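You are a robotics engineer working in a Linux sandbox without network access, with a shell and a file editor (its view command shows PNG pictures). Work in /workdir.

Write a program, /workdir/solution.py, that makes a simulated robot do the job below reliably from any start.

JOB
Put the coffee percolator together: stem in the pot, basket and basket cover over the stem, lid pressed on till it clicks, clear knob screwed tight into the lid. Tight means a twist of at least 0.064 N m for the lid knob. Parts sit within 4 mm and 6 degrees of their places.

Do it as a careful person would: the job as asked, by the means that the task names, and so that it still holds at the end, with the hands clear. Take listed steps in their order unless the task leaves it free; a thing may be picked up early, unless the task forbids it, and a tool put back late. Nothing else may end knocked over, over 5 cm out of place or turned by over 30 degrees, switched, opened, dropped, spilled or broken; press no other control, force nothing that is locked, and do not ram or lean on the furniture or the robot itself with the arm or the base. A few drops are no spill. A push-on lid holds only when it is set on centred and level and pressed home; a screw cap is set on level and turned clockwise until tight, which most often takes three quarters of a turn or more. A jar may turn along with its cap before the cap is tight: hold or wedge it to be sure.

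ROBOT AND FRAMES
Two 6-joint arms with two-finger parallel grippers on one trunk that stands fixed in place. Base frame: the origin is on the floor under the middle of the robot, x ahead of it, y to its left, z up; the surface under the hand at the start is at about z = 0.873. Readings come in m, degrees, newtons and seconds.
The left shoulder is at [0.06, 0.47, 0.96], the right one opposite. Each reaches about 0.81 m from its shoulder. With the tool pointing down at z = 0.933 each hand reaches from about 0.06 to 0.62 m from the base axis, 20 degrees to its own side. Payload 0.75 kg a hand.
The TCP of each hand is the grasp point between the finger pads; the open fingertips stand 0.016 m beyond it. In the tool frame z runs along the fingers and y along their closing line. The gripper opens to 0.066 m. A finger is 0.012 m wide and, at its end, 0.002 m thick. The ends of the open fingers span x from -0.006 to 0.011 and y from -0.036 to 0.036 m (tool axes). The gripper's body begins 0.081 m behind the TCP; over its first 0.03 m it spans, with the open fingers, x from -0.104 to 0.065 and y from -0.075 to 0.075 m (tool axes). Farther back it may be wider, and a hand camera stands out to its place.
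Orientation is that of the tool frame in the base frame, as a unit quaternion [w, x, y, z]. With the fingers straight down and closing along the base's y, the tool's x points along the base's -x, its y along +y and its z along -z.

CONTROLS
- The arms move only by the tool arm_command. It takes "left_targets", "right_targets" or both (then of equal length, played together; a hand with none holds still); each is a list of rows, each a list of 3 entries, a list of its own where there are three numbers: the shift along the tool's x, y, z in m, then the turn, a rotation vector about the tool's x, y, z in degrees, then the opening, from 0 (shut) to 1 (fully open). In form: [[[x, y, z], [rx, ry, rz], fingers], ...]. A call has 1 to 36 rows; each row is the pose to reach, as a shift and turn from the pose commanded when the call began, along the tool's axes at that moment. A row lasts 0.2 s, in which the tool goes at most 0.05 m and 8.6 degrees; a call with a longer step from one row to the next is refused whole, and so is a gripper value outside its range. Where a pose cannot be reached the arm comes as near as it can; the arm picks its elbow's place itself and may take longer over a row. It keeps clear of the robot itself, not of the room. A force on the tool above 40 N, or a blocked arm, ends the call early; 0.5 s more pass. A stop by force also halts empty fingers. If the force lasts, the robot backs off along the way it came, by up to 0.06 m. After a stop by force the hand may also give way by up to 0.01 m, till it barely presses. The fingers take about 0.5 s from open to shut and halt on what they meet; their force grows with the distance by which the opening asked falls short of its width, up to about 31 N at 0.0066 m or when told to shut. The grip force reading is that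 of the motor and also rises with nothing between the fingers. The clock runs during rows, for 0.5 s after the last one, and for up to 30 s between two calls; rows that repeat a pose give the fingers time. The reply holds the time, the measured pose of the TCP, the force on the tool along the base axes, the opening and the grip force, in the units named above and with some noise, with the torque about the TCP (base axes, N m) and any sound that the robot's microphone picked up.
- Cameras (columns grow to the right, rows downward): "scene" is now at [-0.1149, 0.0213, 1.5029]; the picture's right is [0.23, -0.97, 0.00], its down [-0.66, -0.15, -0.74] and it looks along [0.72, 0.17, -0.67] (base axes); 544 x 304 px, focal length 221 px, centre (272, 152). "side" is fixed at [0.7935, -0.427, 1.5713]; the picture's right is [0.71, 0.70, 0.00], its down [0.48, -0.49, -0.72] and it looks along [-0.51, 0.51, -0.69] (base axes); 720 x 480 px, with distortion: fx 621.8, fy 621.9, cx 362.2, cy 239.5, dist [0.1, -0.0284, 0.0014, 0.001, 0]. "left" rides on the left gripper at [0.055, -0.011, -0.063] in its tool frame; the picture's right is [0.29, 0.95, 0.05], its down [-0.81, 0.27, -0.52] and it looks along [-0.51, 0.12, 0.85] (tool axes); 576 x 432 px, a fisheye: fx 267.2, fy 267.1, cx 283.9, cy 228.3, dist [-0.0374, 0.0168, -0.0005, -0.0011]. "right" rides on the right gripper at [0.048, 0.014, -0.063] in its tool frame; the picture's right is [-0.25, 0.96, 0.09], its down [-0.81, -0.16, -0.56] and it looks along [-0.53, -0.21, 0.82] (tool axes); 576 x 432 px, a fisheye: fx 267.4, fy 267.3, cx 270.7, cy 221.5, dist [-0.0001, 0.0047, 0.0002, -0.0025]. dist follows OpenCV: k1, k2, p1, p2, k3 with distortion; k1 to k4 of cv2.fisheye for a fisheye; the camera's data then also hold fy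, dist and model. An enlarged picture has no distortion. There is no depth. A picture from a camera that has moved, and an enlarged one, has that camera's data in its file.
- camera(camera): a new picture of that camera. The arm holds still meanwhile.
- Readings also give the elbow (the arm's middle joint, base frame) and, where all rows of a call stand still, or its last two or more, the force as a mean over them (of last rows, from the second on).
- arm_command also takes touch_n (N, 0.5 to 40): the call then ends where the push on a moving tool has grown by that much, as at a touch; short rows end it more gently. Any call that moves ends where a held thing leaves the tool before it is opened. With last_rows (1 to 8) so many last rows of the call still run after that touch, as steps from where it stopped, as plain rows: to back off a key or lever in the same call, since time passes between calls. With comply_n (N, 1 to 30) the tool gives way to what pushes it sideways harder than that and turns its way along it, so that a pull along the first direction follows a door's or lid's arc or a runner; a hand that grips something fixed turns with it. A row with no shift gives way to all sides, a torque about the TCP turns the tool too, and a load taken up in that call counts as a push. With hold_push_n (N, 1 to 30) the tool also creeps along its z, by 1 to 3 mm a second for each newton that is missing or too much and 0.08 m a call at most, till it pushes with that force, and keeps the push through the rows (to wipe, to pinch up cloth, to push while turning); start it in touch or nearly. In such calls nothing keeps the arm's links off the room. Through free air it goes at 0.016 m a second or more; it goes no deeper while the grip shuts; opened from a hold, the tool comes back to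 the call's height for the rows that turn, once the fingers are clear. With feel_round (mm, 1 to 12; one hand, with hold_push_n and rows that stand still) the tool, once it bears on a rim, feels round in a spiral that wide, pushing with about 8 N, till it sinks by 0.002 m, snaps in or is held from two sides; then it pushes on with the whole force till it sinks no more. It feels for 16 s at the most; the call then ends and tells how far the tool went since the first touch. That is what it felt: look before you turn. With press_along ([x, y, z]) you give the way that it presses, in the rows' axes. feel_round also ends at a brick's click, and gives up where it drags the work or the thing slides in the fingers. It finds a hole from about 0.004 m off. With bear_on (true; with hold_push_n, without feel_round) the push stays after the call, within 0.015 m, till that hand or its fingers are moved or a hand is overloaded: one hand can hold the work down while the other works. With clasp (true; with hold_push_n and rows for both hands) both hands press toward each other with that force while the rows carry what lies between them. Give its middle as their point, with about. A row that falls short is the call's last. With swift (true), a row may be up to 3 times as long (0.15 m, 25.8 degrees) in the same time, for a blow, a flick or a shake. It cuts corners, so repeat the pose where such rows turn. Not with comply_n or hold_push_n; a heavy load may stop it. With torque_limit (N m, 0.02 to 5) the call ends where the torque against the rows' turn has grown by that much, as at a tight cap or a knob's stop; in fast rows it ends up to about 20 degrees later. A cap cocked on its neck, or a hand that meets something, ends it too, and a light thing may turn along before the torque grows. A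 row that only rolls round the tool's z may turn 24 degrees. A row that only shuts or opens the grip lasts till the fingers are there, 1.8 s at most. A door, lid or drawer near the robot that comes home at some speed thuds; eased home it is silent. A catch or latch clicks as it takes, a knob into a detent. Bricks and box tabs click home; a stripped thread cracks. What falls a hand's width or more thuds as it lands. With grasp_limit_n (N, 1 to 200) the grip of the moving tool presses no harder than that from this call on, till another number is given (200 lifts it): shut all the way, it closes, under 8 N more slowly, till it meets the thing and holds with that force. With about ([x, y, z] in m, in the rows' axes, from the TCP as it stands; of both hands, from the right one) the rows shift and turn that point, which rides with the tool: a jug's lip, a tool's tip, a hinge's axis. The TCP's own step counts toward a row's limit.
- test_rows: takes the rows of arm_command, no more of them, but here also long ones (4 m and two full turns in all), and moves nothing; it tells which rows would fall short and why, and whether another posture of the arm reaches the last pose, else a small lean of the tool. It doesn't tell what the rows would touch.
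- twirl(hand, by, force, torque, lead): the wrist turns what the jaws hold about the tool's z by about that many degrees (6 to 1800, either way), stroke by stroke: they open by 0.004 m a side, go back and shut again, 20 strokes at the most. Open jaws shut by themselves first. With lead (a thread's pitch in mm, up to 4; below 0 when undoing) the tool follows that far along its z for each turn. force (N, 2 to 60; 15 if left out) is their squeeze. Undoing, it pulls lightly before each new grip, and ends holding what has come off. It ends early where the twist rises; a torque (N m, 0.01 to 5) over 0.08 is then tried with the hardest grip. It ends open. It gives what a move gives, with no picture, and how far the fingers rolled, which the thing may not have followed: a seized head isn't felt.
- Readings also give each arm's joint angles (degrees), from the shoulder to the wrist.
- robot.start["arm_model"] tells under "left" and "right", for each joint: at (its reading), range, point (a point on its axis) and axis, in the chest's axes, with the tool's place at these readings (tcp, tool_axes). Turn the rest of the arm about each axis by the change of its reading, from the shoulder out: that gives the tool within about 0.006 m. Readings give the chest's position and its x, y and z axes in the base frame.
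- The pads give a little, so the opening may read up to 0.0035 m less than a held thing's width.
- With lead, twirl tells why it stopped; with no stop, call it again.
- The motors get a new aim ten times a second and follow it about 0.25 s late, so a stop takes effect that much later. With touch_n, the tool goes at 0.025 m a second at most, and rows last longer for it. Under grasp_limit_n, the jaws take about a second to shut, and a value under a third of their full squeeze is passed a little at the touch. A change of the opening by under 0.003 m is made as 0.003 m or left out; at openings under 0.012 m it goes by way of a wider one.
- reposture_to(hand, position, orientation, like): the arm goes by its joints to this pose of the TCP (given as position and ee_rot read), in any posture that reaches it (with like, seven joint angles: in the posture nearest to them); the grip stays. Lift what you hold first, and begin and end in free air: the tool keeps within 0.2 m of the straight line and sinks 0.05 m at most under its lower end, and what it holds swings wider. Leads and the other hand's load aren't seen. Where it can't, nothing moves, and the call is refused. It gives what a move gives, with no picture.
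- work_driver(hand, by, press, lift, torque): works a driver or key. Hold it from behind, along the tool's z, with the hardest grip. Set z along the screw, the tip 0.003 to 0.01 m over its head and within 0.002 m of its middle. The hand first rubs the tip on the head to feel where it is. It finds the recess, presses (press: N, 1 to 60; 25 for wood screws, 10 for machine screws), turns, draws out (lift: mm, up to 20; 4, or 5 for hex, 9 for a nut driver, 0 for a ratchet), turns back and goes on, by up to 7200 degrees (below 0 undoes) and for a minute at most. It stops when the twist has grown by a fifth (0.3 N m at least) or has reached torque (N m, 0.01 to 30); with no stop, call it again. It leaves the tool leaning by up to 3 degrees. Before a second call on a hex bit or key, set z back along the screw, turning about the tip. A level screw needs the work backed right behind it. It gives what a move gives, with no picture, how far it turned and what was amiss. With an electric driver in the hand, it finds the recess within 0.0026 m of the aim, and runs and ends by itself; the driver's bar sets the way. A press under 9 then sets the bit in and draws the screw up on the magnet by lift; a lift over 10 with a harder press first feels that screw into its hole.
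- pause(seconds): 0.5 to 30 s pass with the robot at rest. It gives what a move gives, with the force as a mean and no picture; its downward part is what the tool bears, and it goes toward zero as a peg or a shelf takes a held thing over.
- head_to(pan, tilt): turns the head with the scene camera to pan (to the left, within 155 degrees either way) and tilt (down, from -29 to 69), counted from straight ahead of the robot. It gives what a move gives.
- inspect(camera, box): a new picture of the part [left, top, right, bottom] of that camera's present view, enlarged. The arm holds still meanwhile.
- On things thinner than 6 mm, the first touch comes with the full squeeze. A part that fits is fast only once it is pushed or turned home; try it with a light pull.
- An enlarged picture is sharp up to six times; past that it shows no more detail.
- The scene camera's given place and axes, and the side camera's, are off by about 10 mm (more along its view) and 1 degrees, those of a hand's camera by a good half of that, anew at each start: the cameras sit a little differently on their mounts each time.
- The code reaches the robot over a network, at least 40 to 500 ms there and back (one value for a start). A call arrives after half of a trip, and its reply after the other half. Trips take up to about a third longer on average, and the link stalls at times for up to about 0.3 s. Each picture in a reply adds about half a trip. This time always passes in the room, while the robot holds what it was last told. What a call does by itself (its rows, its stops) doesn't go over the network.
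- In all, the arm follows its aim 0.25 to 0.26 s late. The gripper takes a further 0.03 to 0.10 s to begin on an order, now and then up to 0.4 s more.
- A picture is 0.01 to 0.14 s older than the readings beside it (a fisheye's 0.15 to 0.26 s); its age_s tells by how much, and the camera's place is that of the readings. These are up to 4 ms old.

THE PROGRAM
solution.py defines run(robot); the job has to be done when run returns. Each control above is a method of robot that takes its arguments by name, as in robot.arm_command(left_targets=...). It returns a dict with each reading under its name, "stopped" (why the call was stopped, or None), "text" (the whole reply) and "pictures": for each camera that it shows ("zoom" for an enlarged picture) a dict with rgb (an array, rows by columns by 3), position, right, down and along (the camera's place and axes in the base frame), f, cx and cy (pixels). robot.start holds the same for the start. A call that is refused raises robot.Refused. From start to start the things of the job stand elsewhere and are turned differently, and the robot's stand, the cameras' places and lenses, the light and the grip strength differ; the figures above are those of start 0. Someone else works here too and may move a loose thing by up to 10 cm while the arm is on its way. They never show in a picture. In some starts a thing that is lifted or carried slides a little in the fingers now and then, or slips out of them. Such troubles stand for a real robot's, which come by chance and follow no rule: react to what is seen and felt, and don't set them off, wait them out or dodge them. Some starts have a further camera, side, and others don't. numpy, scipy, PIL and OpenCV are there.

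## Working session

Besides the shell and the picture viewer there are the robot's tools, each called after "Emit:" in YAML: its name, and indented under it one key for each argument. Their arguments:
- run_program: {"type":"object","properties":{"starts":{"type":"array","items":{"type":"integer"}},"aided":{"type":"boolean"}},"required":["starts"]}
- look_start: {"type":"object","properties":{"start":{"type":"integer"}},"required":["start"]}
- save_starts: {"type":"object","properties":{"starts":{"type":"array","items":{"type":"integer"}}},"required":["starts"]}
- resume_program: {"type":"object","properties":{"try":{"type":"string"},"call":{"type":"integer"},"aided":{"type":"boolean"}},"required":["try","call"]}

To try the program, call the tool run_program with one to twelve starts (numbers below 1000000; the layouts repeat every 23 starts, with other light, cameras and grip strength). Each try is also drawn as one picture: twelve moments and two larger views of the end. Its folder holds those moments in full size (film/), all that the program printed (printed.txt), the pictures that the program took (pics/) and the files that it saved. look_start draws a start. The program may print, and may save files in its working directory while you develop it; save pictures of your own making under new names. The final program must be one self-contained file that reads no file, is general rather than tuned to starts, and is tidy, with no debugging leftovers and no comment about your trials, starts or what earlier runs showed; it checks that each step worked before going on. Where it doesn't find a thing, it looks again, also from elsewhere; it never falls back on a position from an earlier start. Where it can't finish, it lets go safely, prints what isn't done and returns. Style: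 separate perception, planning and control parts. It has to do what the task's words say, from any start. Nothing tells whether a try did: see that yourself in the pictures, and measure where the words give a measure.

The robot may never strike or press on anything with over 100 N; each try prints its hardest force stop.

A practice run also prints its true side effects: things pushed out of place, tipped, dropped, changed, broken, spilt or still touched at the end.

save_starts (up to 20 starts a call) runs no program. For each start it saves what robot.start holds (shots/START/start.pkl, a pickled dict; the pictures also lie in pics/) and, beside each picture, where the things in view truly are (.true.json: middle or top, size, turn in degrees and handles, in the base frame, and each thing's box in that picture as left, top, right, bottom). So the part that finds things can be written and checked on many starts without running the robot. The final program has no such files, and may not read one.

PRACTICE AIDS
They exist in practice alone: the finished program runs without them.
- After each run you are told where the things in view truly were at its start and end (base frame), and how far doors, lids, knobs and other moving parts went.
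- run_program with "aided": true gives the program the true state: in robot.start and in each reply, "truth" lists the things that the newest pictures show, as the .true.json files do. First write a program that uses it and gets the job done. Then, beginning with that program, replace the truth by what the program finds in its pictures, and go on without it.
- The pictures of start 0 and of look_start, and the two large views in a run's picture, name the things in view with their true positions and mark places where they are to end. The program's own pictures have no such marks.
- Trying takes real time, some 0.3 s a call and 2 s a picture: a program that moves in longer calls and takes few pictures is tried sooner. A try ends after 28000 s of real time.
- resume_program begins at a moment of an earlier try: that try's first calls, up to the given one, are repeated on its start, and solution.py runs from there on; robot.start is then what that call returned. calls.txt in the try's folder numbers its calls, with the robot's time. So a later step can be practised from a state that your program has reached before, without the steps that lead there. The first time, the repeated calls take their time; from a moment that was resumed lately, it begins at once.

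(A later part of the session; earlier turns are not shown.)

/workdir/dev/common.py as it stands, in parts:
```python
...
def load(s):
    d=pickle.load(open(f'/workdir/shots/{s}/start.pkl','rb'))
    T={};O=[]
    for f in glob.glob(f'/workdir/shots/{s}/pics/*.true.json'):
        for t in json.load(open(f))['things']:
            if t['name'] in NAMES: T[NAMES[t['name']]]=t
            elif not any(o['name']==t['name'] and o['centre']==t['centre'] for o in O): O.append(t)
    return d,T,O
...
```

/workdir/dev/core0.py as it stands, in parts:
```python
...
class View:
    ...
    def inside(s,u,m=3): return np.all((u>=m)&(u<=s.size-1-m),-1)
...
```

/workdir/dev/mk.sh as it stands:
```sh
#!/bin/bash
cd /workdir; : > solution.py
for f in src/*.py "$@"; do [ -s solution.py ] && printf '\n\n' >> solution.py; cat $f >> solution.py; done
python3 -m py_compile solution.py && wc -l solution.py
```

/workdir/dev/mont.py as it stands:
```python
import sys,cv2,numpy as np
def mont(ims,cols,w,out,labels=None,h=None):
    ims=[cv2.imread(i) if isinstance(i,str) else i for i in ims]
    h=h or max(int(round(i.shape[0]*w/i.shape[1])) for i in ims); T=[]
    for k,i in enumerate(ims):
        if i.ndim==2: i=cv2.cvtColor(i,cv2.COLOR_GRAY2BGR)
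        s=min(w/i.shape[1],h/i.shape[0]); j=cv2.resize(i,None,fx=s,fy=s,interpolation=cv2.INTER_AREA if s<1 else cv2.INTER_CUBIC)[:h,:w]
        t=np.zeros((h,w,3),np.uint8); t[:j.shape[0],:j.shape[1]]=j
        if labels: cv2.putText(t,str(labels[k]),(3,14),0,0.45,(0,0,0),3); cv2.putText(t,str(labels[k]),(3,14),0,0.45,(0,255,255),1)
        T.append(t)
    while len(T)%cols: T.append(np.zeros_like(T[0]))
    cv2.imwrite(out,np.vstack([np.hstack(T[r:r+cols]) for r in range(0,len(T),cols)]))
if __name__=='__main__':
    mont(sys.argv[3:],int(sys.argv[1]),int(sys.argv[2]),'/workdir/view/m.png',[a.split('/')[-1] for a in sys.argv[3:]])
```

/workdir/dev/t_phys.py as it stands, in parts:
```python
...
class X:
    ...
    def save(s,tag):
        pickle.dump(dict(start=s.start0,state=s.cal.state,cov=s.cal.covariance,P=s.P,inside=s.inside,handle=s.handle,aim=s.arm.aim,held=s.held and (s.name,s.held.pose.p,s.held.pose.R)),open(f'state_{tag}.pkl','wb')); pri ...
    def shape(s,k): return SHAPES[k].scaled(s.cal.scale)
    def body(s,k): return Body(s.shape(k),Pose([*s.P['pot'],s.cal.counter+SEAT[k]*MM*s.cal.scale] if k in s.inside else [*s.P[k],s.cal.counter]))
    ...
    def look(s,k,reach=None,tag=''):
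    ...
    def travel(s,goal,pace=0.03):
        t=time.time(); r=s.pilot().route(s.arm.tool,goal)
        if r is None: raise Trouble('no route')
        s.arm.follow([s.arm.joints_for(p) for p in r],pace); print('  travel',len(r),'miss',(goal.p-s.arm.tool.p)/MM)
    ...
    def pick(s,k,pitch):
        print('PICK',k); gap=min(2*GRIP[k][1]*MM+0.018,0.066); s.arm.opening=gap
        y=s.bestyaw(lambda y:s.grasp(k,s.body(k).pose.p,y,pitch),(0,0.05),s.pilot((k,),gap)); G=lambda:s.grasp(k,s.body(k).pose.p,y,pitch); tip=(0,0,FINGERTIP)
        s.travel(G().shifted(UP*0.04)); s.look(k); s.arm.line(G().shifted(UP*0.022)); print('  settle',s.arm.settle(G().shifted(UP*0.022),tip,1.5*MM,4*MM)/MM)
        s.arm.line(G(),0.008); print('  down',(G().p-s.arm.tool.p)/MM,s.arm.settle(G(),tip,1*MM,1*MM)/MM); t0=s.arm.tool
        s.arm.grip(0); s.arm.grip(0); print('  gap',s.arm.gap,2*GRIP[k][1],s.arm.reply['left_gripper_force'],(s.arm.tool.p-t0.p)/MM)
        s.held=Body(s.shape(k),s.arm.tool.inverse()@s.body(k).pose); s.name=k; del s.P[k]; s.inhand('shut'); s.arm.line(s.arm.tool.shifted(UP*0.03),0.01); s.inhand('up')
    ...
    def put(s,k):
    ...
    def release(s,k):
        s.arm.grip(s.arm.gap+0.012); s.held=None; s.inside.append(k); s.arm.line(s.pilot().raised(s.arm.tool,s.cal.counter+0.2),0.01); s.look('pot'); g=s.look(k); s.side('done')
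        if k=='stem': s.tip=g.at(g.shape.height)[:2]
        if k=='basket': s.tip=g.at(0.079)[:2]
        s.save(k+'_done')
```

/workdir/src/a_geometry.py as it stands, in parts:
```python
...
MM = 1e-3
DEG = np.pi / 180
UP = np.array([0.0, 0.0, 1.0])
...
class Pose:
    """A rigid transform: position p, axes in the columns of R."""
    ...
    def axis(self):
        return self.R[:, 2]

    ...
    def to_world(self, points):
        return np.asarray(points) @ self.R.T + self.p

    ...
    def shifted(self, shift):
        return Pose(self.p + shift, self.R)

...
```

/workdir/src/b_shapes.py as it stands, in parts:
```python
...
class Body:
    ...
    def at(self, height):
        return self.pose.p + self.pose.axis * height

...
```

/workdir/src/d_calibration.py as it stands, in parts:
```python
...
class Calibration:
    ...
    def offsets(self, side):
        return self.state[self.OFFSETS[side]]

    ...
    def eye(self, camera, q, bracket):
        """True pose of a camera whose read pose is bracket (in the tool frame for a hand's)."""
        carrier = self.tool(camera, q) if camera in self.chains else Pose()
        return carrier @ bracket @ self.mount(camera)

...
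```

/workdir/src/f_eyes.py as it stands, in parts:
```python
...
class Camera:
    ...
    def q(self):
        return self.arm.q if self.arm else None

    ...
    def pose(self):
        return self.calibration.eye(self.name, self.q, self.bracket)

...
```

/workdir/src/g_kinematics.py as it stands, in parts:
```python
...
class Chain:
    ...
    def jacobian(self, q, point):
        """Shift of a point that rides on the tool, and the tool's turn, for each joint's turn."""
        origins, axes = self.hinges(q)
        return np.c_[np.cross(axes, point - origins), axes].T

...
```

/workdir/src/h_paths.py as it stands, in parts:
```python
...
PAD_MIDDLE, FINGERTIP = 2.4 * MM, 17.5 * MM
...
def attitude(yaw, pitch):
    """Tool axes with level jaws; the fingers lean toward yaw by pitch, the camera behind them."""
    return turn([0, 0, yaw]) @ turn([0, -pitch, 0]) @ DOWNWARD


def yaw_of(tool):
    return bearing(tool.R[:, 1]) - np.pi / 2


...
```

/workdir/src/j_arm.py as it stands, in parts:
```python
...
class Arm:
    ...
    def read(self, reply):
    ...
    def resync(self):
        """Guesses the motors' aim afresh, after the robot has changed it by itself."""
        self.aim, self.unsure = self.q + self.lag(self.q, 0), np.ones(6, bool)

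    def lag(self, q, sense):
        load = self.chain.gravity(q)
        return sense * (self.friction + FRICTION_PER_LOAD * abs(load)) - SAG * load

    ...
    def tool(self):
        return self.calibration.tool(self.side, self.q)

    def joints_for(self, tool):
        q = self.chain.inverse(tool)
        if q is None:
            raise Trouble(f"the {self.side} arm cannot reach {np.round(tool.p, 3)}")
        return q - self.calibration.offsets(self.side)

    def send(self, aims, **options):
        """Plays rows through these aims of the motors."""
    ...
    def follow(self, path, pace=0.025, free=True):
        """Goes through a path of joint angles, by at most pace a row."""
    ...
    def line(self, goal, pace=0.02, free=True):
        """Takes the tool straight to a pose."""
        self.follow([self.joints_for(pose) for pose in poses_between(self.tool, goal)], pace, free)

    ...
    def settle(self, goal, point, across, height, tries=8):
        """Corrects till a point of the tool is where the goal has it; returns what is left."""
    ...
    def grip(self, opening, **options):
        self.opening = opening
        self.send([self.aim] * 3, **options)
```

```bash
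cd /workdir && cat > dev/t_p5.py <<'EOF'
def brief(r): return ' | '.join(l.replace('left_','') for l in r['text'].split('\n') if not l.startswith(('right_','chest','head p','left_elbow','left_ee','left_con')))
def tr(robot):
    r=robot.camera(camera='left'); return [(t['name'][-4:],t['centre'],t['tilt'],t['yaw']) for t in r['truth'] if t['name'] in('percolator pot','percolator lid','lid knob')]
C=np.array([0.29,0.29,0.29,1.15,1.15,1.15])*DEG
def press(x,forces,h):
    a=x.arm; q0=a.q.copy(); pt=(a.tool@x.held.pose).to_world([0,0,h]); J=a.chain.jacobian(q0+x.cal.offsets('left'),pt)
    for f in forces:
        a.send([q0+a.lag(q0,0)+C*(J[:3].T@(-UP*f))]*4); r=a.reply
        print(f,((a.tool@x.held.pose).p-x.body('pot').pose.p)/MM,(a.tool@x.held.pose).axis[:2]/DEG,r['left_mean force'],r.get('heard'),tr(x.robot)[1:])
def run(robot):
    x=X(robot,pickle.load(open('/workdir/runs/016_start4/state_moved.pkl','rb'))); a=x.arm; x.look('pot',0.02)
    x.pick('lid',-20*DEG); x.put('lid'); press(x,(4,8,12,16,20,24,12,0,-3,0),0.008)
    x.release('lid'); g=x.look('lid'); x.P['pot']=g.at(0.033)[:2]; print('lid z',g.pose.p[2]-x.cal.counter)
    x.travel(Pose([*x.P['knob'],x.cal.counter+0.08],attitude(-127*DEG,0))); x.P['knob']=np.array([t for t in tr(robot) if t[0]=='knob'][0][1][:2]); x.save('knobseen')
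    x.pick('knob',0); x.put('knob'); press(x,(4,),0)
    for i in range(5):
        r=robot.twirl(hand='left',by=180,force=25,torque=0.08,lead=2); a.read(r); a.resync(); a.opening=a.gap; print(brief(r)); print(tr(robot))
EOF
dev/mk.sh dev/t_phys.py dev/t_p5.py
```

```text
1109 solution.py
```

Emit:
resume_program:
  try: "016_start4"
  call: 167
  aided: true

```text
start 4: the program crashed; ended at 275 s after 14 calls; force stops 0; side effects: none; picture: runs/019_start4/film.png
truly, at the start (base frame, m): percolator pot middle [0.513, 0.063, 0.941], turned -94.0 degrees; percolator stem middle [0.324, 0.269, 0.945], turned 164.0 degrees; percolator basket middle [0.456, 0.29, 0.896], turned -93.0 degrees; basket cover middle [0.37, 0.173, 0.884], turned -68.0 degrees; percolator lid middle [0.382, -0.037, 0.89], turned 97.0 degrees; lid knob middle [0.307, 0.115, 0.888], turned -174.0 degrees; dial middle [0.609, 0.268, 0.922], turned to 0.0 degrees (shut 0.0, open 355.0); tea bag middle [0.582, -0.113, 0.877]; kitchen timer middle [0.609, 0.268, 0.891], turned -82.0 degrees; tea bag middle [0.582, -0.178, 0.877]; utensil drawer middle [0.434, 0.053, 0.744], slid to 0.0 (shut 0.0, open 0.36); enamel mug middle [0.571, -0.268, 0.912], turned 158.0 degrees
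truly, at the end (base frame, m): percolator pot middle [0.398, 0.204, 0.941], turned -95.0 degrees; percolator stem middle [0.399, 0.216, 0.949], turned -82.0 degrees; basket cover middle [0.399, 0.216, 0.991], turned -80.0 degrees; percolator lid middle [0.383, -0.038, 0.89], turned 99.0 degrees; lid knob middle [0.307, 0.115, 0.888], turned -174.0 degrees; utensil drawer middle [0.434, 0.053, 0.744], slid to 0.0 (shut 0.0, open 0.36); tea bag middle [0.582, -0.113, 0.877]; tea bag middle [0.582, -0.178, 0.877]; enamel mug middle [0.571, -0.268, 0.912], turned 158.0 degrees; dial middle [0.609, 0.268, 0.922], turned to 0.0 degrees (shut 0.0, open 355.0); kitchen timer middle [0.609, 0.268, 0.891], turned -82.0 degrees; side plate middle [0.765, -0.102, 0.884], turned -140.0 degrees; cereal bowl middle [0.743, 0.123, 0.91], turned -119.0 degrees; salt shaker middle [0.694, 0.234, 0.915], turned -35.0 degrees; enamel mug middle [0.638, -0.42, 0.912], turned -127.0 degrees
truly, parts that move: dial turns from 0 (shut) to 355 (open) degrees: 0 at the start, 0 to 0 on the way, 0 at the end; utensil drawer slides from 0 (shut) to 360 (open) mm: 0 at the start, 0 to 0 on the way, 0 at the end
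  v1 look pot 0.84 0.48 d [-4.46  5.99 -0.21] top [-4.81  6.11 -0.22] [-0.15  0.05]
PICK lid
  yaw 150.0 0.06474185097405252 [  61.09   39.34   60.6   -11.41   63.22 -145.27]
  travel 59 miss [-1.34  0.61  1.13]
  v2 look lid 0.95 0.91 d [ 0.16 -0.17 -0.29] top [ 0.15 -0.18 -0.29] [-0.01 -0.02]
  settle [-0.84  0.85 -1.59]
  down [-0.08 -0.11 -1.68] [-0.18  0.08 -0.18]
  gap 0.0353 36.28 29.3 [0.2  0.07 0.13]
  v3 held 0.91 0.81 d [ 0.11 -0.25  0.14] [0.01 0.07 0.  ] tilt [-0.02 -0.06] foot [ -14.24 -253.57   -0.1 ] gap 0.0353
Traceback (most recent call last):
  File "solution.py", line 1104, in run
    x.pick('lid',-20*DEG); x.put('lid'); press(x,(4,8,12,16,20,24,12,0,-3,0),0.008)
    ~~~~~~^^^^^^^^^^^^^^^
  File "solution.py", line 1072, in pick
    s.held=Body(s.shape(k),s.arm.tool.inverse()@s.body(k).pose); s.name=k; del s.P[k]; s.inhand('shut'); s.arm.line(s.arm.tool.shifted(UP*0.03),0.01); s.inhand('up')
                                                                                                         ~~~~~~~~~~^^^^^^^^^^^^^^^^^^^^^^^^^^^^^^^^^^
  File "solution.py", line 960, in line
    self.follow([self.joints_for(pose) for pose in poses_between(self.tool, goal)], pace, free)
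    ~~~~~~~~~~~^^^^^^^^^^^^^^^^^^^^^^^^^^^^^^^^^^^^^^^^^^^^^^^^^^^^^^^^^^^^^^^^^^^^^^^^^^^^^^^^
  File "solution.py", line 945, in follow
    self.send(aims[first:first + 36])
    ~~~~~~~~~^^^^^^^^^^^^^^^^^^^^^^^^
  File "solution.py", line 924, in send
    raise Trouble(f"the {self.side} arm was stopped: {self.reply['stopped']}")
<run_path>.Trouble: the left arm was stopped: stopped in row 7 (left hand): the held thing left the tool; the commanded pose is now the measured one
```

```bash
cd /workdir && head -c -1900 runs/019_start4/printed.txt; tail -40 runs/019_start4/calls.txt | tr '\n' ';';  python3 dev/mont.py 4 400 $(ls runs/019_start4/v0*.jpg | tail -12)
```

```text
  v1 look 142 228.3 s arm_command;143 229.7 s arm_command;144 230.6 s arm_command;145 231.6 s arm_command;146 232.6 s arm_command;147 233.6 s arm_command;148 234.6 s arm_command;149 235.9 s arm_command;150 237.1 s arm_command;151 237.2 s camera;152 237.2 s inspect;153 238.9 s arm_command;154 238.9 s camera;155 239.0 s inspect;156 243.6 s arm_command;157 243.8 s camera;158 243.8 s inspect;159 245.7 s arm_command;160 245.7 s camera;161 245.8 s inspect;162 247.2 s arm_command;163 247.3 s camera;164 247.4 s inspect;165 249.8 s arm_command;166 249.9 s inspect;167 250.4 s inspect;168 250.5 s camera;169 250.6 s camera;170 250.7 s camera;171 250.8 s inspect;172 259.5 s arm_command;173 265.3 s arm_command;174 265.4 s inspect;175 266.9 s arm_command;176 268.5 s arm_command;177 269.5 s arm_command;178 270.8 s arm_command;179 272.0 s arm_command;180 272.1 s inspect;181 274.7 s arm_command;
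```

View /workdir/view/m.png

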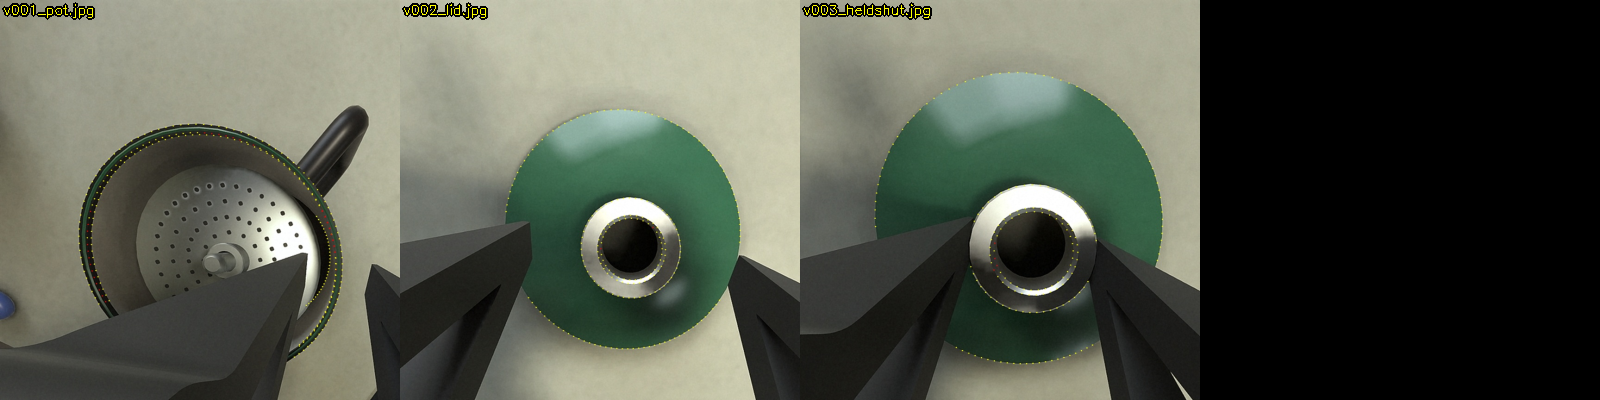

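```bash
cd /workdir && python3 - <<'EOF'
s=open('dev/t_p5.py').read()
s=s.replace("def run(robot):","""def pick(x,k,p):
    for i in range(4):
        keep=x.P[k]
        try: return x.pick(k,p)
        except Trouble as e:
            print('TROUBLE',brief(x.arm.reply)); x.P[k]=keep; x.held=None; x.arm.grip(0.05); x.arm.line(x.arm.tool.shifted(UP*0.02))
def run(robot):""").replace("x.pick('","pick(x,'")
open('dev/t_p5.py','w').write(s)
EOF
dev/mk.sh dev/t_phys.py dev/t_p5.py
```

```text
1115 solution.py
```

Emit:
resume_program:
  try: "016_start4"
  call: 167
  aided: true

```text
start 4: the program ran to its end; ended at 519 s after 90 calls; force stops 0; side effects: the hand isn't clear of perc lid; picture: runs/020_start4/film.png
truly, at the start (base frame, m): percolator pot middle [0.513, 0.063, 0.941], turned -94.0 degrees; percolator stem middle [0.324, 0.269, 0.945], turned 164.0 degrees; percolator basket middle [0.456, 0.29, 0.896], turned -93.0 degrees; basket cover middle [0.37, 0.173, 0.884], turned -68.0 degrees; percolator lid middle [0.382, -0.037, 0.89], turned 97.0 degrees; lid knob middle [0.307, 0.115, 0.888], turned -174.0 degrees; dial middle [0.609, 0.268, 0.922], turned to 0.0 degrees (shut 0.0, open 355.0); tea bag middle [0.582, -0.113, 0.877]; kitchen timer middle [0.609, 0.268, 0.891], turned -82.0 degrees; tea bag middle [0.582, -0.178, 0.877]; utensil drawer middle [0.434, 0.053, 0.744], slid to 0.0 (shut 0.0, open 0.36); enamel mug middle [0.571, -0.268, 0.912], turned 158.0 degrees
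truly, at the end (base frame, m): percolator pot middle [0.389, 0.208, 0.941], turned -176.0 degrees; percolator stem middle [0.403, 0.209, 0.949], turned -164.0 degrees; basket cover middle [0.402, 0.209, 0.991], turned -162.0 degrees; percolator lid middle [0.401, 0.21, 1.017], turned 42.0 degrees; lid knob middle [0.401, 0.21, 1.046], turned 69.0 degrees; dial middle [0.609, 0.268, 0.922], turned to 0.0 degrees (shut 0.0, open 355.0); kitchen timer middle [0.609, 0.268, 0.891], turned -82.0 degrees; salt shaker middle [0.694, 0.234, 0.915], turned -35.0 degrees; pepper shaker middle [0.684, 0.318, 0.915], turned -87.0 degrees; utensil drawer middle [0.434, 0.053, 0.744], slid to 0.0 (shut 0.0, open 0.36); dish brush middle [0.641, 0.373, 0.893], turned 3.0 degrees; cereal bowl middle [0.743, 0.123, 0.91], turned -119.0 degrees; tea bag middle [0.582, -0.113, 0.877]; enamel mug middle [0.571, -0.268, 0.912], turned 158.0 degrees; enamel mug middle [0.638, -0.42, 0.912], turned -127.0 degrees
truly, parts that move: dial turns from 0 (shut) to 355 (open) degrees: 0 at the start, 0 to 0 on the way, 0 at the end; utensil drawer slides from 0 (shut) to 360 (open) mm: 0 at the start, 0 to 0 on the way, 0 at the end
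[-0.38  0.13] foot [ -0.67  -0.5  157.98] gap 0.0292
  at 151 [ 0.14  0.62 -6.3 ] [2.3, -1.2, 15.0]
  v23 held 0.62 0.85 d [ 0.61 -0.15 -0.01] [-0.46  0.55  0.01] tilt [-0.52  0.15] foot [ -0.13   0.01 157.62] gap 0.0292
SAVED knob_seat time 336.4
4 [ -0.37  -0.64 157.73] [-0.98  0.79] [4.46, -2.18, 10.09] None [(' lid', [0.401, 0.215, 1.017], 1, 124.0), ('knob', [0.4, 0.215, 1.046], 1, -158.0)]
time: 403.9 | position: [0.4005, 0.2106, 1.0568] | mean force: [2.47, -1.74, -0.3] | wrist_torque: [-0.01, -0.11, 0.05] | finger_gap: 0.0659 | gripper_force: 0.0 | joint angles: [36.6, 13.1, 0.0, 73.4, 1.5, 92.7, -168.5] | fingers rolled: 57.0 | strokes: 4
[(' pot', [0.399, 0.201, 0.941], 0, -100.0), (' lid', [0.401, 0.214, 1.017], 0, 119.0), ('knob', [0.4, 0.214, 1.046], 0, 145.0)]
time: 465.8 | position: [0.4011, 0.2079, 1.044] | mean force: [2.26, -1.2, 0.29] | wrist_torque: [0.03, -0.06, -0.01] | finger_gap: 0.0661 | gripper_force: 0.1 | joint angles: [37.1, 13.8, 0.0, 74.9, 0.9, 91.0, -175.3] | fingers rolled: 3.0 | strokes: 3
[(' pot', [0.399, 0.201, 0.941], 0, -101.0), (' lid', [0.4, 0.213, 1.017], 0, 118.0), ('knob', [0.4, 0.213, 1.046], 0, 144.0)]
time: 489.1 | position: [0.4001, 0.2061, 1.0393] | mean force: [-1.57, 1.76, -0.98] | wrist_torque: [-0.04, -0.07, -0.08] | finger_gap: 0.0535 | gripper_force: 0.1 | joint angles: [37.3, 13.8, 0.0, 75.8, 1.0, 90.2, -31.5] | fingers rolled: 22.0 | strokes: 2 | stopped: the twist at the wrist rose to the torque asked for
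[(' pot', [0.394, 0.203, 0.941], 0, -123.0), (' lid', [0.4, 0.213, 1.017], 0, 96.0), ('knob', [0.4, 0.214, 1.046], 0, 123.0)]
time: 504.5 | position: [0.4001, 0.2053, 1.0396] | mean force: [0.58, -0.44, 0.16] | wrist_torque: [0.1, 0.02, -0.11] | finger_gap: 0.0535 | gripper_force: 0.0 | joint angles: [37.4, 14.0, 0.0, 75.5, 1.0, 90.4, -8.3] | fingers rolled: 36.0 | strokes: 2 | stopped: the twist at the wrist rose to the torque asked for
[(' pot', [0.391, 0.205, 0.941], 0, -160.0), (' lid', [0.402, 0.21, 1.017], 0, 59.0), ('knob', [0.402, 0.211, 1.046], 0, 86.0)]
time: 518.6 | position: [0.4005, 0.206, 1.0402] | mean force: [1.6, -1.18, 0.93] | wrist_torque: [0.11, 0.02, -0.03] | finger_gap: 0.0527 | gripper_force: 0.1 | joint angles: [37.3, 14.1, 0.0, 75.3, 1.0, 90.6, -52.2] | fingers rolled: 19.0 | strokes: 2 | stopped: the twist at the wrist rose to the torque asked for
[(' pot', [0.389, 0.208, 0.941], 0, -176.0), (' lid', [0.401, 0.21, 1.017], 0, 42.0), ('knob', [0.401, 0.21, 1.046], 0, 69.0)]
```

```bash
cd /workdir && head -c -1900 runs/020_start4/printed.txt; tail -40 runs/020_start4/calls.txt | tr '\n' ';';  python3 dev/mont.py 4 400 $(ls runs/020_start4/v0*.jpg | tail -12)
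```

```text
  v1 look pot 0.9 0.47 d [-4.29  6.25 -0.23] top [-4.57  6.07 -0.23] [-0.12 -0.08]
PICK lid
  yaw 150.0 0.06474185097405252 [  61.09   39.34   60.6   -11.41   63.22 -145.27]
  travel 59 miss [-1.44  1.14  0.19]
  v2 look lid 0.95 0.91 d [ 0.5  -0.2  -0.46] top [ 0.49 -0.22 -0.46] [-0.02 -0.03]
  settle [-1.13  0.08 -0.14]
  down [ 0.   -2.09  1.12] [0.06 0.86 0.91]
  gap 0.0353 36.28 28.8 [-0.35  0.51  0.01]
  v3 held 0.91 0.82 d [-0.52  0.88 -0.03] [ 0.05 -0.28  0.02] tilt [0.19 0.21] foot [ -15.27 -254.22   -0.14] gap 0.0353
  v4 held 0.91 0.81 d [-0.18 -0.44  0.02] [-0.08  0.06 -0.03] tilt [ 0.11 -0.08] foot [ -14.33 -254.65   26.28] gap 0.0353
PUT lid
  yaw 172.5 0.06249547675909147 [  42.35   -0.65   90.79  -11.71   73.61 -143.45]
  travel 23 miss [-0.33 -0.24 -2.1 ]
  v5 held 0.88 0.81 d [ 0.18  0.1  -0.05] [ 0.09 -0.08  0.03] tilt [0.31 0.28] foot [  0.33  -0.01 160.19] gap 0.0349
  v6 look pot 0.0 0.0 d [0. 0. 0.] top [0. 0. 0.] [0. 0.]
  pre [-1.2  -0.65 -2.09] [0.17 0.37 0.86] 3.3999999999999773
SAVED lid_pre time 285.7
  at 131 [0.06 0.99 0.53] [0.4, -0.6, 2.5]
  v8 held 0.92 0.81 d [-0.06  0.11  0.03] [-0.08  0.01 -0.03] tilt [-0.02  0.37] foot [ -0.12  -1.1  130.91] gap 0.0349
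  at 129 [-0.21  0.46  0.23] [0.6, -0.1, 2.4]
  v9 held 0.92 0.81 d [-0.26  0.04  0.13] [ 0.19 -0.01  0.07] tilt [0.25 0.13] foot [  0.01  -0.47 128.48] gap 0.0349
  at 125 [-1.31  0.83 -3.27] [-0.3, -0.3, 6.5]
  v10 held 0.92 0.81 d [-0.39  0.06 -0.08] [ 0.55 -0.05  0.2 ] tilt [0.33 0.03] foot [  0.91  -0.83 128.14] gap 0.0349
SAVED lid_seat time 290.0
4 [  1.31  -0.84 128.2 ] [-0.26  0.09] [-0.26, -0.34, 4.91] None [(' lid', [0.4, 0.216, 1.019], 0, 123.0), ('knob', [0.307, 0.115, 0.888], 0, -174.0)]
8 [  0.87  -0.74 127.92] [-0.16  0.02] [0.56, -0.42, 9.62] None [(' lid', [0.399, 0.216, 1.018], 0, 123.0), ('knob', [0.307, 0.115, 0.888], 0, -174.0)]
12 [  0.71  -0.74 127.28] [-0.08 -0.05] [-0.14, 0.72, 13.84] None [(' lid', [0.399, 0.216, 1.018], 0, 124.0), ('knob', [0.307, 0.115, 0.888], 0, -174.0)]
16 [  0.28  -0.3  126.23] [ 0.08 -0.25] [-0.58, 0.32, 17.25] snap [(' lid', [0.399, 0.216, 1.017], 0, 124.0), ('knob', [0.307, 0.115, 0.888], 0, -174.0)]
20 [  0.09  -0.12 126.14] [ 0.14 -0.3 ] [0.25, 0.03, 20.17] None [(' lid', [0.399, 0.216, 1.017], 0, 124.0), ('knob', [0.307, 0.115, 0.888], 0, -174.0)]
24 [ -0.58   0.12 123.28] [ 0.61 -0.6 ] [0.61, 0.67, 22.19] None [(' lid', [0.399, 0.216, 1.017], 0, 124.0), ('knob', [0.307, 0.115, 0.888], 0, -174.0)]
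12 [ -0.56   0.1  123.46] [ 0.59 -0.59] [0.3, -1.1, 12.15] None [(' lid', [0.399, 0.216, 1.017], 0, 124.0), ('knob', [0.307, 0.115, 0.888], 0, -174.0)]
0 [ -0.39   0.04 123.69] [ 0.58 -0.57] [-1.6, 0.77, -2.41] None [(' lid', [0.399, 0.216, 1.017], 0, 124.0), ('knob', [0.307, 0.115, 0.888], 0, -174.0)]
-3 [  0.99  -0.94 124.46] [ 0.2  -0.35] [0.04, -0.33, -5.46] None [(' lid', [0.4, 0.215, 1.018], 0, 124.0), ('knob', [0.307, 0.115, 0.888], 0, -174.0)]
0 [  0.91  -0.86 124.37] [ 0.22 -0.36] [0.0, -0.46, -4.56] None [(' lid', [0.4, 0.215, 1.018], 0, 124.0), ('knob', [0.307, 0.115, 0.888], 0, -174.0)]
  v11 look pot 0.0 0.0 d [0. 0. 0.] top [0. 0. 0.] [0. 0.]
  v12 look lid 0.91 0.9 d [ 1.81 -1.58  0.09] top [ 1.85 -1.51  0.09] [0.07 0.12]
SAVED lid_done time 308.3
  v14 look lid 0.9 0.9 d [ 1.81 -1.58  0.08] top [ 1.85 -1.51  0.08] [0.07 0.13]
lid z 0.12700584885482447
  travel 20 miss [ 1.88 -0.13  0.63]
SAVED knobseen time 314.1
PICK knob
  yaw -119.99999999999999 0.05236602912902368 [ 55.47  20.02  93.64  -0.    66.34 -64.53]
  travel 2 miss [-1.3  -0.72  0.46]
  v15 look knob 0.72 1.0 d [ 0.27  4.35 -1.28] top [ 0.27  4.23 -1.28] [-0.01 -0.25]
  settle [-0.31 -0.28  1.51]
  down [-0.38  0.4  -0.22] [-0.34  0.48 -0.22]
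  gap 0.0292 30.14 29.6 [ 0.18  0.14 -0.45]
  v16 held 0.65 0.85 d [-1.17  0.8   0.33] [ 0.19 -0.12 -0.  ] tilt [-0.01  0.23] foot [ -91.67 -101.07   -0.32] gap 0.0292
  v17 held 0.59 0.85 d [ 0.19 -0.03 -0.  ] [-0.27  0.17  0.  ] tilt [-0.2  -0.18] foot [ -91.08 -100.48   30.41] gap 0.0292
PUT knob
  yaw -105.0 0.050952450570664685 [ 36.54  12.6   71.02   0.35  96.26 -68.42]
  travel 20 miss [-0.43 -0.87 -1.71]
  v18 held 0.56 0.84 d [-0.13 -0.23 -0.08] [ 0.41  0.25 -0.  ] tilt [0.35 0.38] foot [  0.17   0.78 173.69] gap 0.0292
  v19 look pot 0.0 0.0 d [0. 0. 0.] top [0. 0. 0.] [0. 0.]
  pre [-1.05 -1.33  0.22] [ 0.19 -0.03 -0.87] 2.0
SAVED knob_pre time 332.3
  at 157 [ 0.33  0.84 -1.4 ] [6.6, -4.5, 4.3]
  v21 held 0.6 0.85 d [ 0.15 -0.17  0.18] [-0.27 -0.21 -0.  ] tilt [-0.27 -0.05] foot [ -0.45  -0.65 158.12] gap 0.0292
  at 155 [ 0.56  0.39 -2.96] [5.0, -4.2, 5.6]
  v22 held 0.62 0.84 d [-0.14 -0.08  0.31] [-0.08 -0.21 -0.  ] tilt [-0.38  0.13] foot [ -0.67  -0.5  157.98] gap 0.0292
  at 151 [ 0.14  0.62 -6.3 ] [2.3, -1.2, 15.0]
  v23 held 0.62 0.85 d [ 0.61 -0.15 -0.01] [-0.46  0.55  0.01] tilt [-0.52  0.15] foot [ -0.13   0.01 157.62] gap 0.0292
SAVED knob_seat time 336.4
4 [ -0.37  -0.64 157.73] [-0.98  0.79] [4.46, -2.18, 10.09] None [(' lid', [0.401, 0.215, 1.017], 1, 124.0), ('knob', [0.4, 0.215, 1.046], 1, -158.0)]
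time: 403.9 | position: [0.4005, 0.2106, 1.0568] | mean force: [2.47, -1.74, -0.3] | wrist_torque: [-0.01, -0.11, 0.05] | finger_gap: 0.0659 | gripper_force: 0.0 | joint angles: [36.6, 13.1, 0.0, 73.4,218 308.4 s inspect;219 308.5 s inspect;220 308.9 s inspect;221 309.0 s inspect;222 314.1 s arm_command;223 314.2 s camera;224 315.4 s arm_command;225 315.5 s inspect;226 317.0 s arm_command;227 318.4 s arm_command;228 319.7 s arm_command;229 320.9 s arm_command;230 321.0 s inspect;231 323.2 s arm_command;232 323.2 s inspect;233 328.5 s arm_command;234 328.6 s inspect;235 328.9 s inspect;236 330.3 s arm_command;237 331.3 s arm_command;238 332.3 s arm_command;239 332.3 s inspect;240 333.5 s arm_command;241 333.6 s inspect;242 334.8 s arm_command;243 334.9 s inspect;244 336.4 s arm_command;245 336.5 s inspect;246 338.1 s arm_command;247 338.2 s camera;248 403.9 s twirl;249 403.9 s camera;250 465.8 s twirl;251 465.8 s camera;252 489.1 s twirl;253 489.2 s camera;254 504.5 s twirl;255 504.6 s camera;256 518.6 s twirl;257 518.6 s camera;
```

View /workdir/view/m.png

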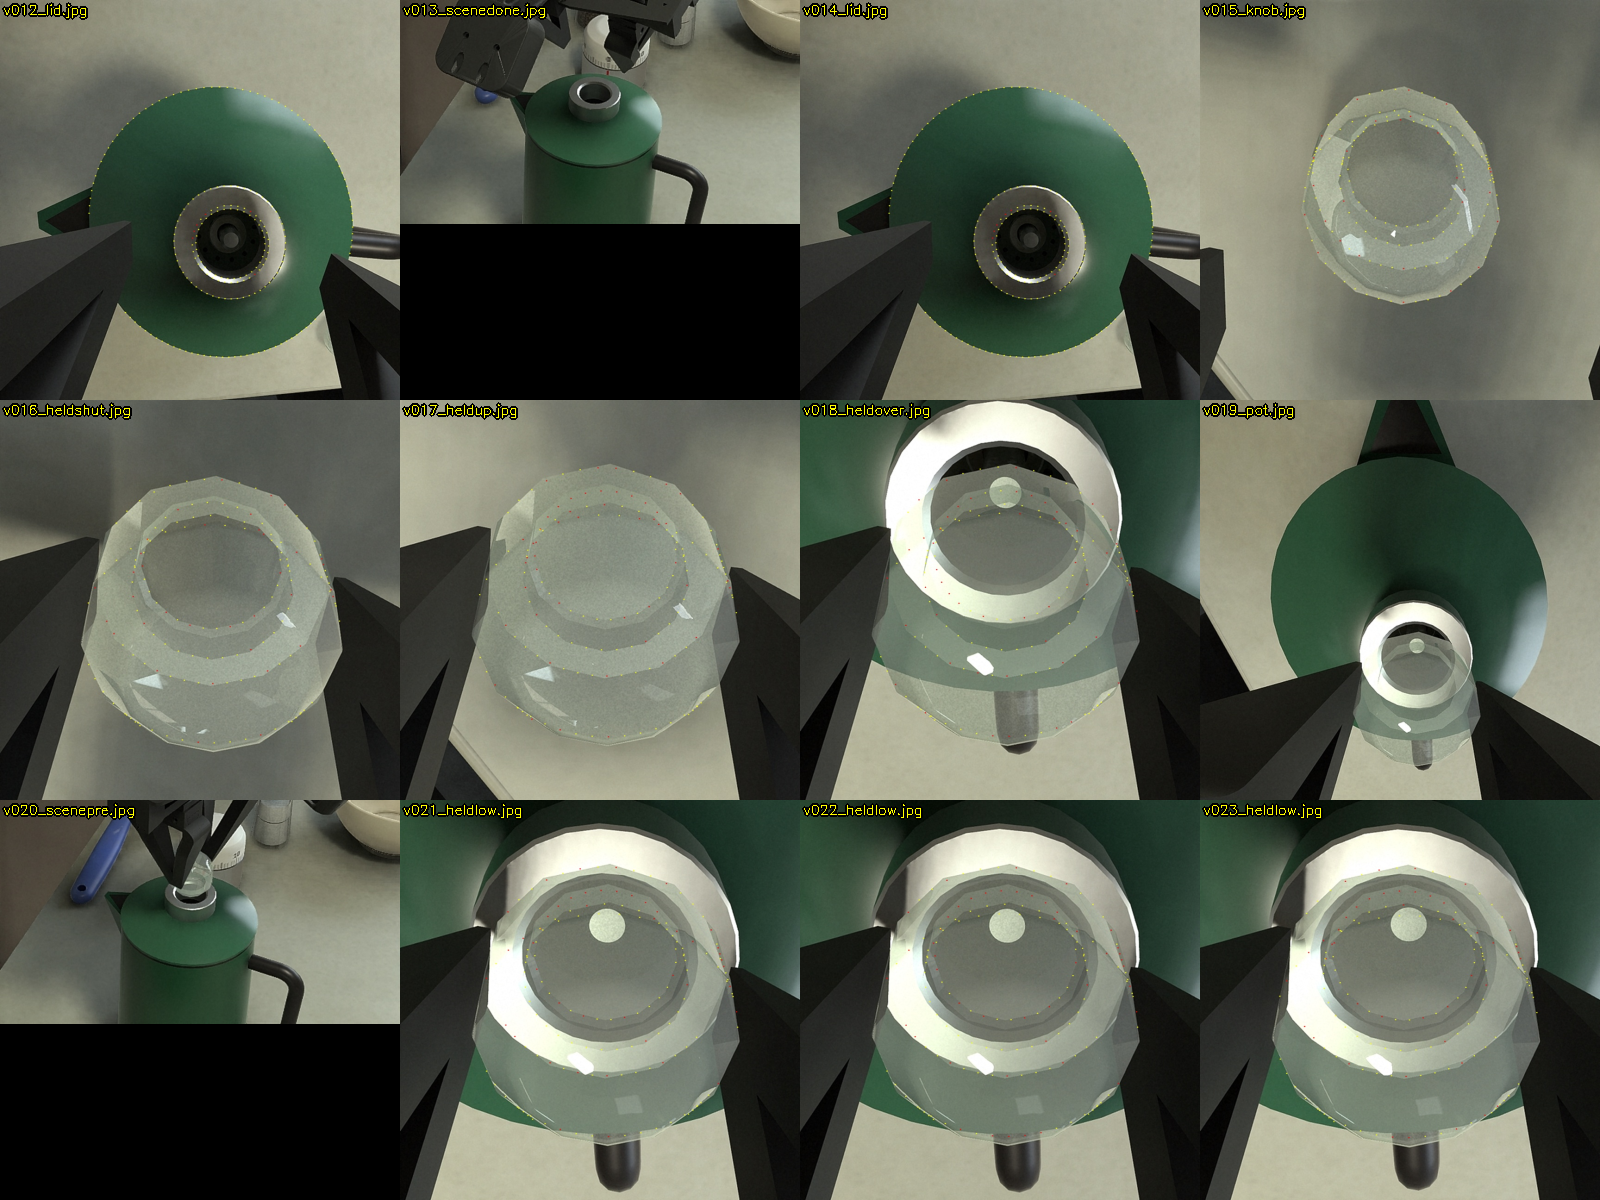

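```bash
cd /workdir && python3 - <<'EOF'
s=open('dev/t_p5.py').read()
s=s[:s.index('def run(robot):')]+'''def run(robot):
    x=X(robot,pickle.load(open('/workdir/runs/020_start4/state_knob_seat.pkl','rb'))); a=x.arm; f=open('log.txt','w')
    press(x,(4,0),0); a.grip(0.045); print(tr(robot)); x.held=None; x.inside.append('knob')
    for stroke in range(3):
        g=x.look('lid'); top=g.at(g.shape.height); goal=Pose(top+UP*(FINGERTIP+5*MM),attitude(yaw_of(a.tool),0)); q=a.joints_for(goal); q[5]=168*DEG
        a.follow([q]); goal=Pose(goal.p,attitude(yaw_of(a.tool),0)); print('settle',a.settle(goal,(0,0,0.01),0.6*MM,1.5*MM)/MM); a.grip(0); a.grip(0); q0=a.q.copy(); J=a.chain.jacobian(q0+x.cal.offsets('left'),top)
        base=q0+a.lag(q0,0)+C*(J[:3].T@(-UP*8)); a.send([base]*3)
        for k in range(1,17):
            e=np.eye(6)[5]*DEG; a.send([base-e*(k*20-10),base-e*k*20,base-e*k*20,base-e*k*20]); r=a.reply; t=tr(robot)
            print(stroke,k*20,'lag %.2f'%((a.aim-a.q)[5]/DEG),r['left_wrist_torque'],r['left_mean force'],a.gap,'z %.1f'%((a.tool.p[2]-top[2])/MM),r.get('heard'),'pot',t[0][3],'lid',t[1][3],'knob',t[2][1:],file=f,flush=True)
        a.send([a.aim-C*(J[:3].T@(-UP*8))]*2); a.grip(0.045)
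'''
open('dev/t_p6.py','w').write(s)
EOF
dev/mk.sh dev/t_phys.py dev/t_p6.py
```

```text
1118 solution.py
```

Emit:
resume_program:
  try: "020_start4"
  call: 245
  aided: true

```text
start 4: the program ran to its end; ended at 498 s after 143 calls; force stops 0; side effects: the hand isn't clear of perc knob; picture: runs/021_start4/film.png
truly, at the start (base frame, m): percolator pot middle [0.513, 0.063, 0.941], turned -94.0 degrees; percolator stem middle [0.324, 0.269, 0.945], turned 164.0 degrees; percolator basket middle [0.456, 0.29, 0.896], turned -93.0 degrees; basket cover middle [0.37, 0.173, 0.884], turned -68.0 degrees; percolator lid middle [0.382, -0.037, 0.89], turned 97.0 degrees; lid knob middle [0.307, 0.115, 0.888], turned -174.0 degrees; dial middle [0.609, 0.268, 0.922], turned to 0.0 degrees (shut 0.0, open 355.0); tea bag middle [0.582, -0.113, 0.877]; kitchen timer middle [0.609, 0.268, 0.891], turned -82.0 degrees; tea bag middle [0.582, -0.178, 0.877]; utensil drawer middle [0.434, 0.053, 0.744], slid to 0.0 (shut 0.0, open 0.36); enamel mug middle [0.571, -0.268, 0.912], turned 158.0 degrees
truly, at the end (base frame, m): percolator pot middle [0.401, 0.205, 0.941], turned -86.0 degrees; percolator stem middle [0.4, 0.217, 0.949], turned -73.0 degrees; basket cover middle [0.401, 0.217, 0.991], turned -71.0 degrees; percolator lid middle [0.399, 0.218, 1.017], turned 128.0 degrees; lid knob middle [0.399, 0.218, 1.041], turned -34.0 degrees; dial middle [0.609, 0.268, 0.922], turned to 0.0 degrees (shut 0.0, open 355.0); kitchen timer middle [0.609, 0.268, 0.891], turned -82.0 degrees; pepper shaker middle [0.684, 0.318, 0.915], turned -87.0 degrees; dish brush middle [0.641, 0.373, 0.893], turned 3.0 degrees; utensil drawer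 middle [0.434, 0.053, 0.744], slid to 0.0 (shut 0.0, open 0.36); cereal bowl middle [0.743, 0.123, 0.91], turned -119.0 degrees; tea bag middle [0.582, -0.113, 0.877]; enamel mug middle [0.571, -0.268, 0.912], turned 158.0 degrees; enamel mug middle [0.638, -0.42, 0.912], turned -127.0 degrees
truly, parts that move: dial turns from 0 (shut) to 355 (open) degrees: 0 at the start, 0 to 0 on the way, 0 at the end; utensil drawer slides from 0 (shut) to 360 (open) mm: 0 at the start, 0 to 0 on the way, 0 at the end
4 [  0.13  -0.04 157.25] [-1.13  0.64] [2.42, -1.43, 9.96] None [(' lid', [0.401, 0.215, 1.017], 0, 120.0), ('knob', [0.4, 0.215, 1.046], 1, -158.0)]
0 [ -0.03  -0.12 157.32] [-1.05  0.54] [-1.5, 1.4, -0.67] None [(' lid', [0.401, 0.215, 1.017], 0, 120.0), ('knob', [0.401, 0.215, 1.046], 0, -158.0)]
[(' pot', [0.4, 0.203, 0.941], 0, -94.0), (' lid', [0.401, 0.215, 1.017], 0, 120.0), ('knob', [0.401, 0.215, 1.046], 0, -158.0)]
  v1 look lid 0.89 0.92 d [-0.12 -0.    0.04] top [-0.28  0.11  0.04] [-0.27  0.2 ]
settle [-0.03  0.28 -1.35]
  v2 look lid 0.87 0.91 d [0.23 0.26 0.3 ] top [0.15 0.29 0.29] [-0.15  0.05]
settle [-0.14  0.11 -0.98]
  v3 look lid 0.91 0.91 d [-1.45  2.82 -0.25] top [-1.31  2.89 -0.25] [0.25 0.11]
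settle [-0.18  0.2  -0.12]
```

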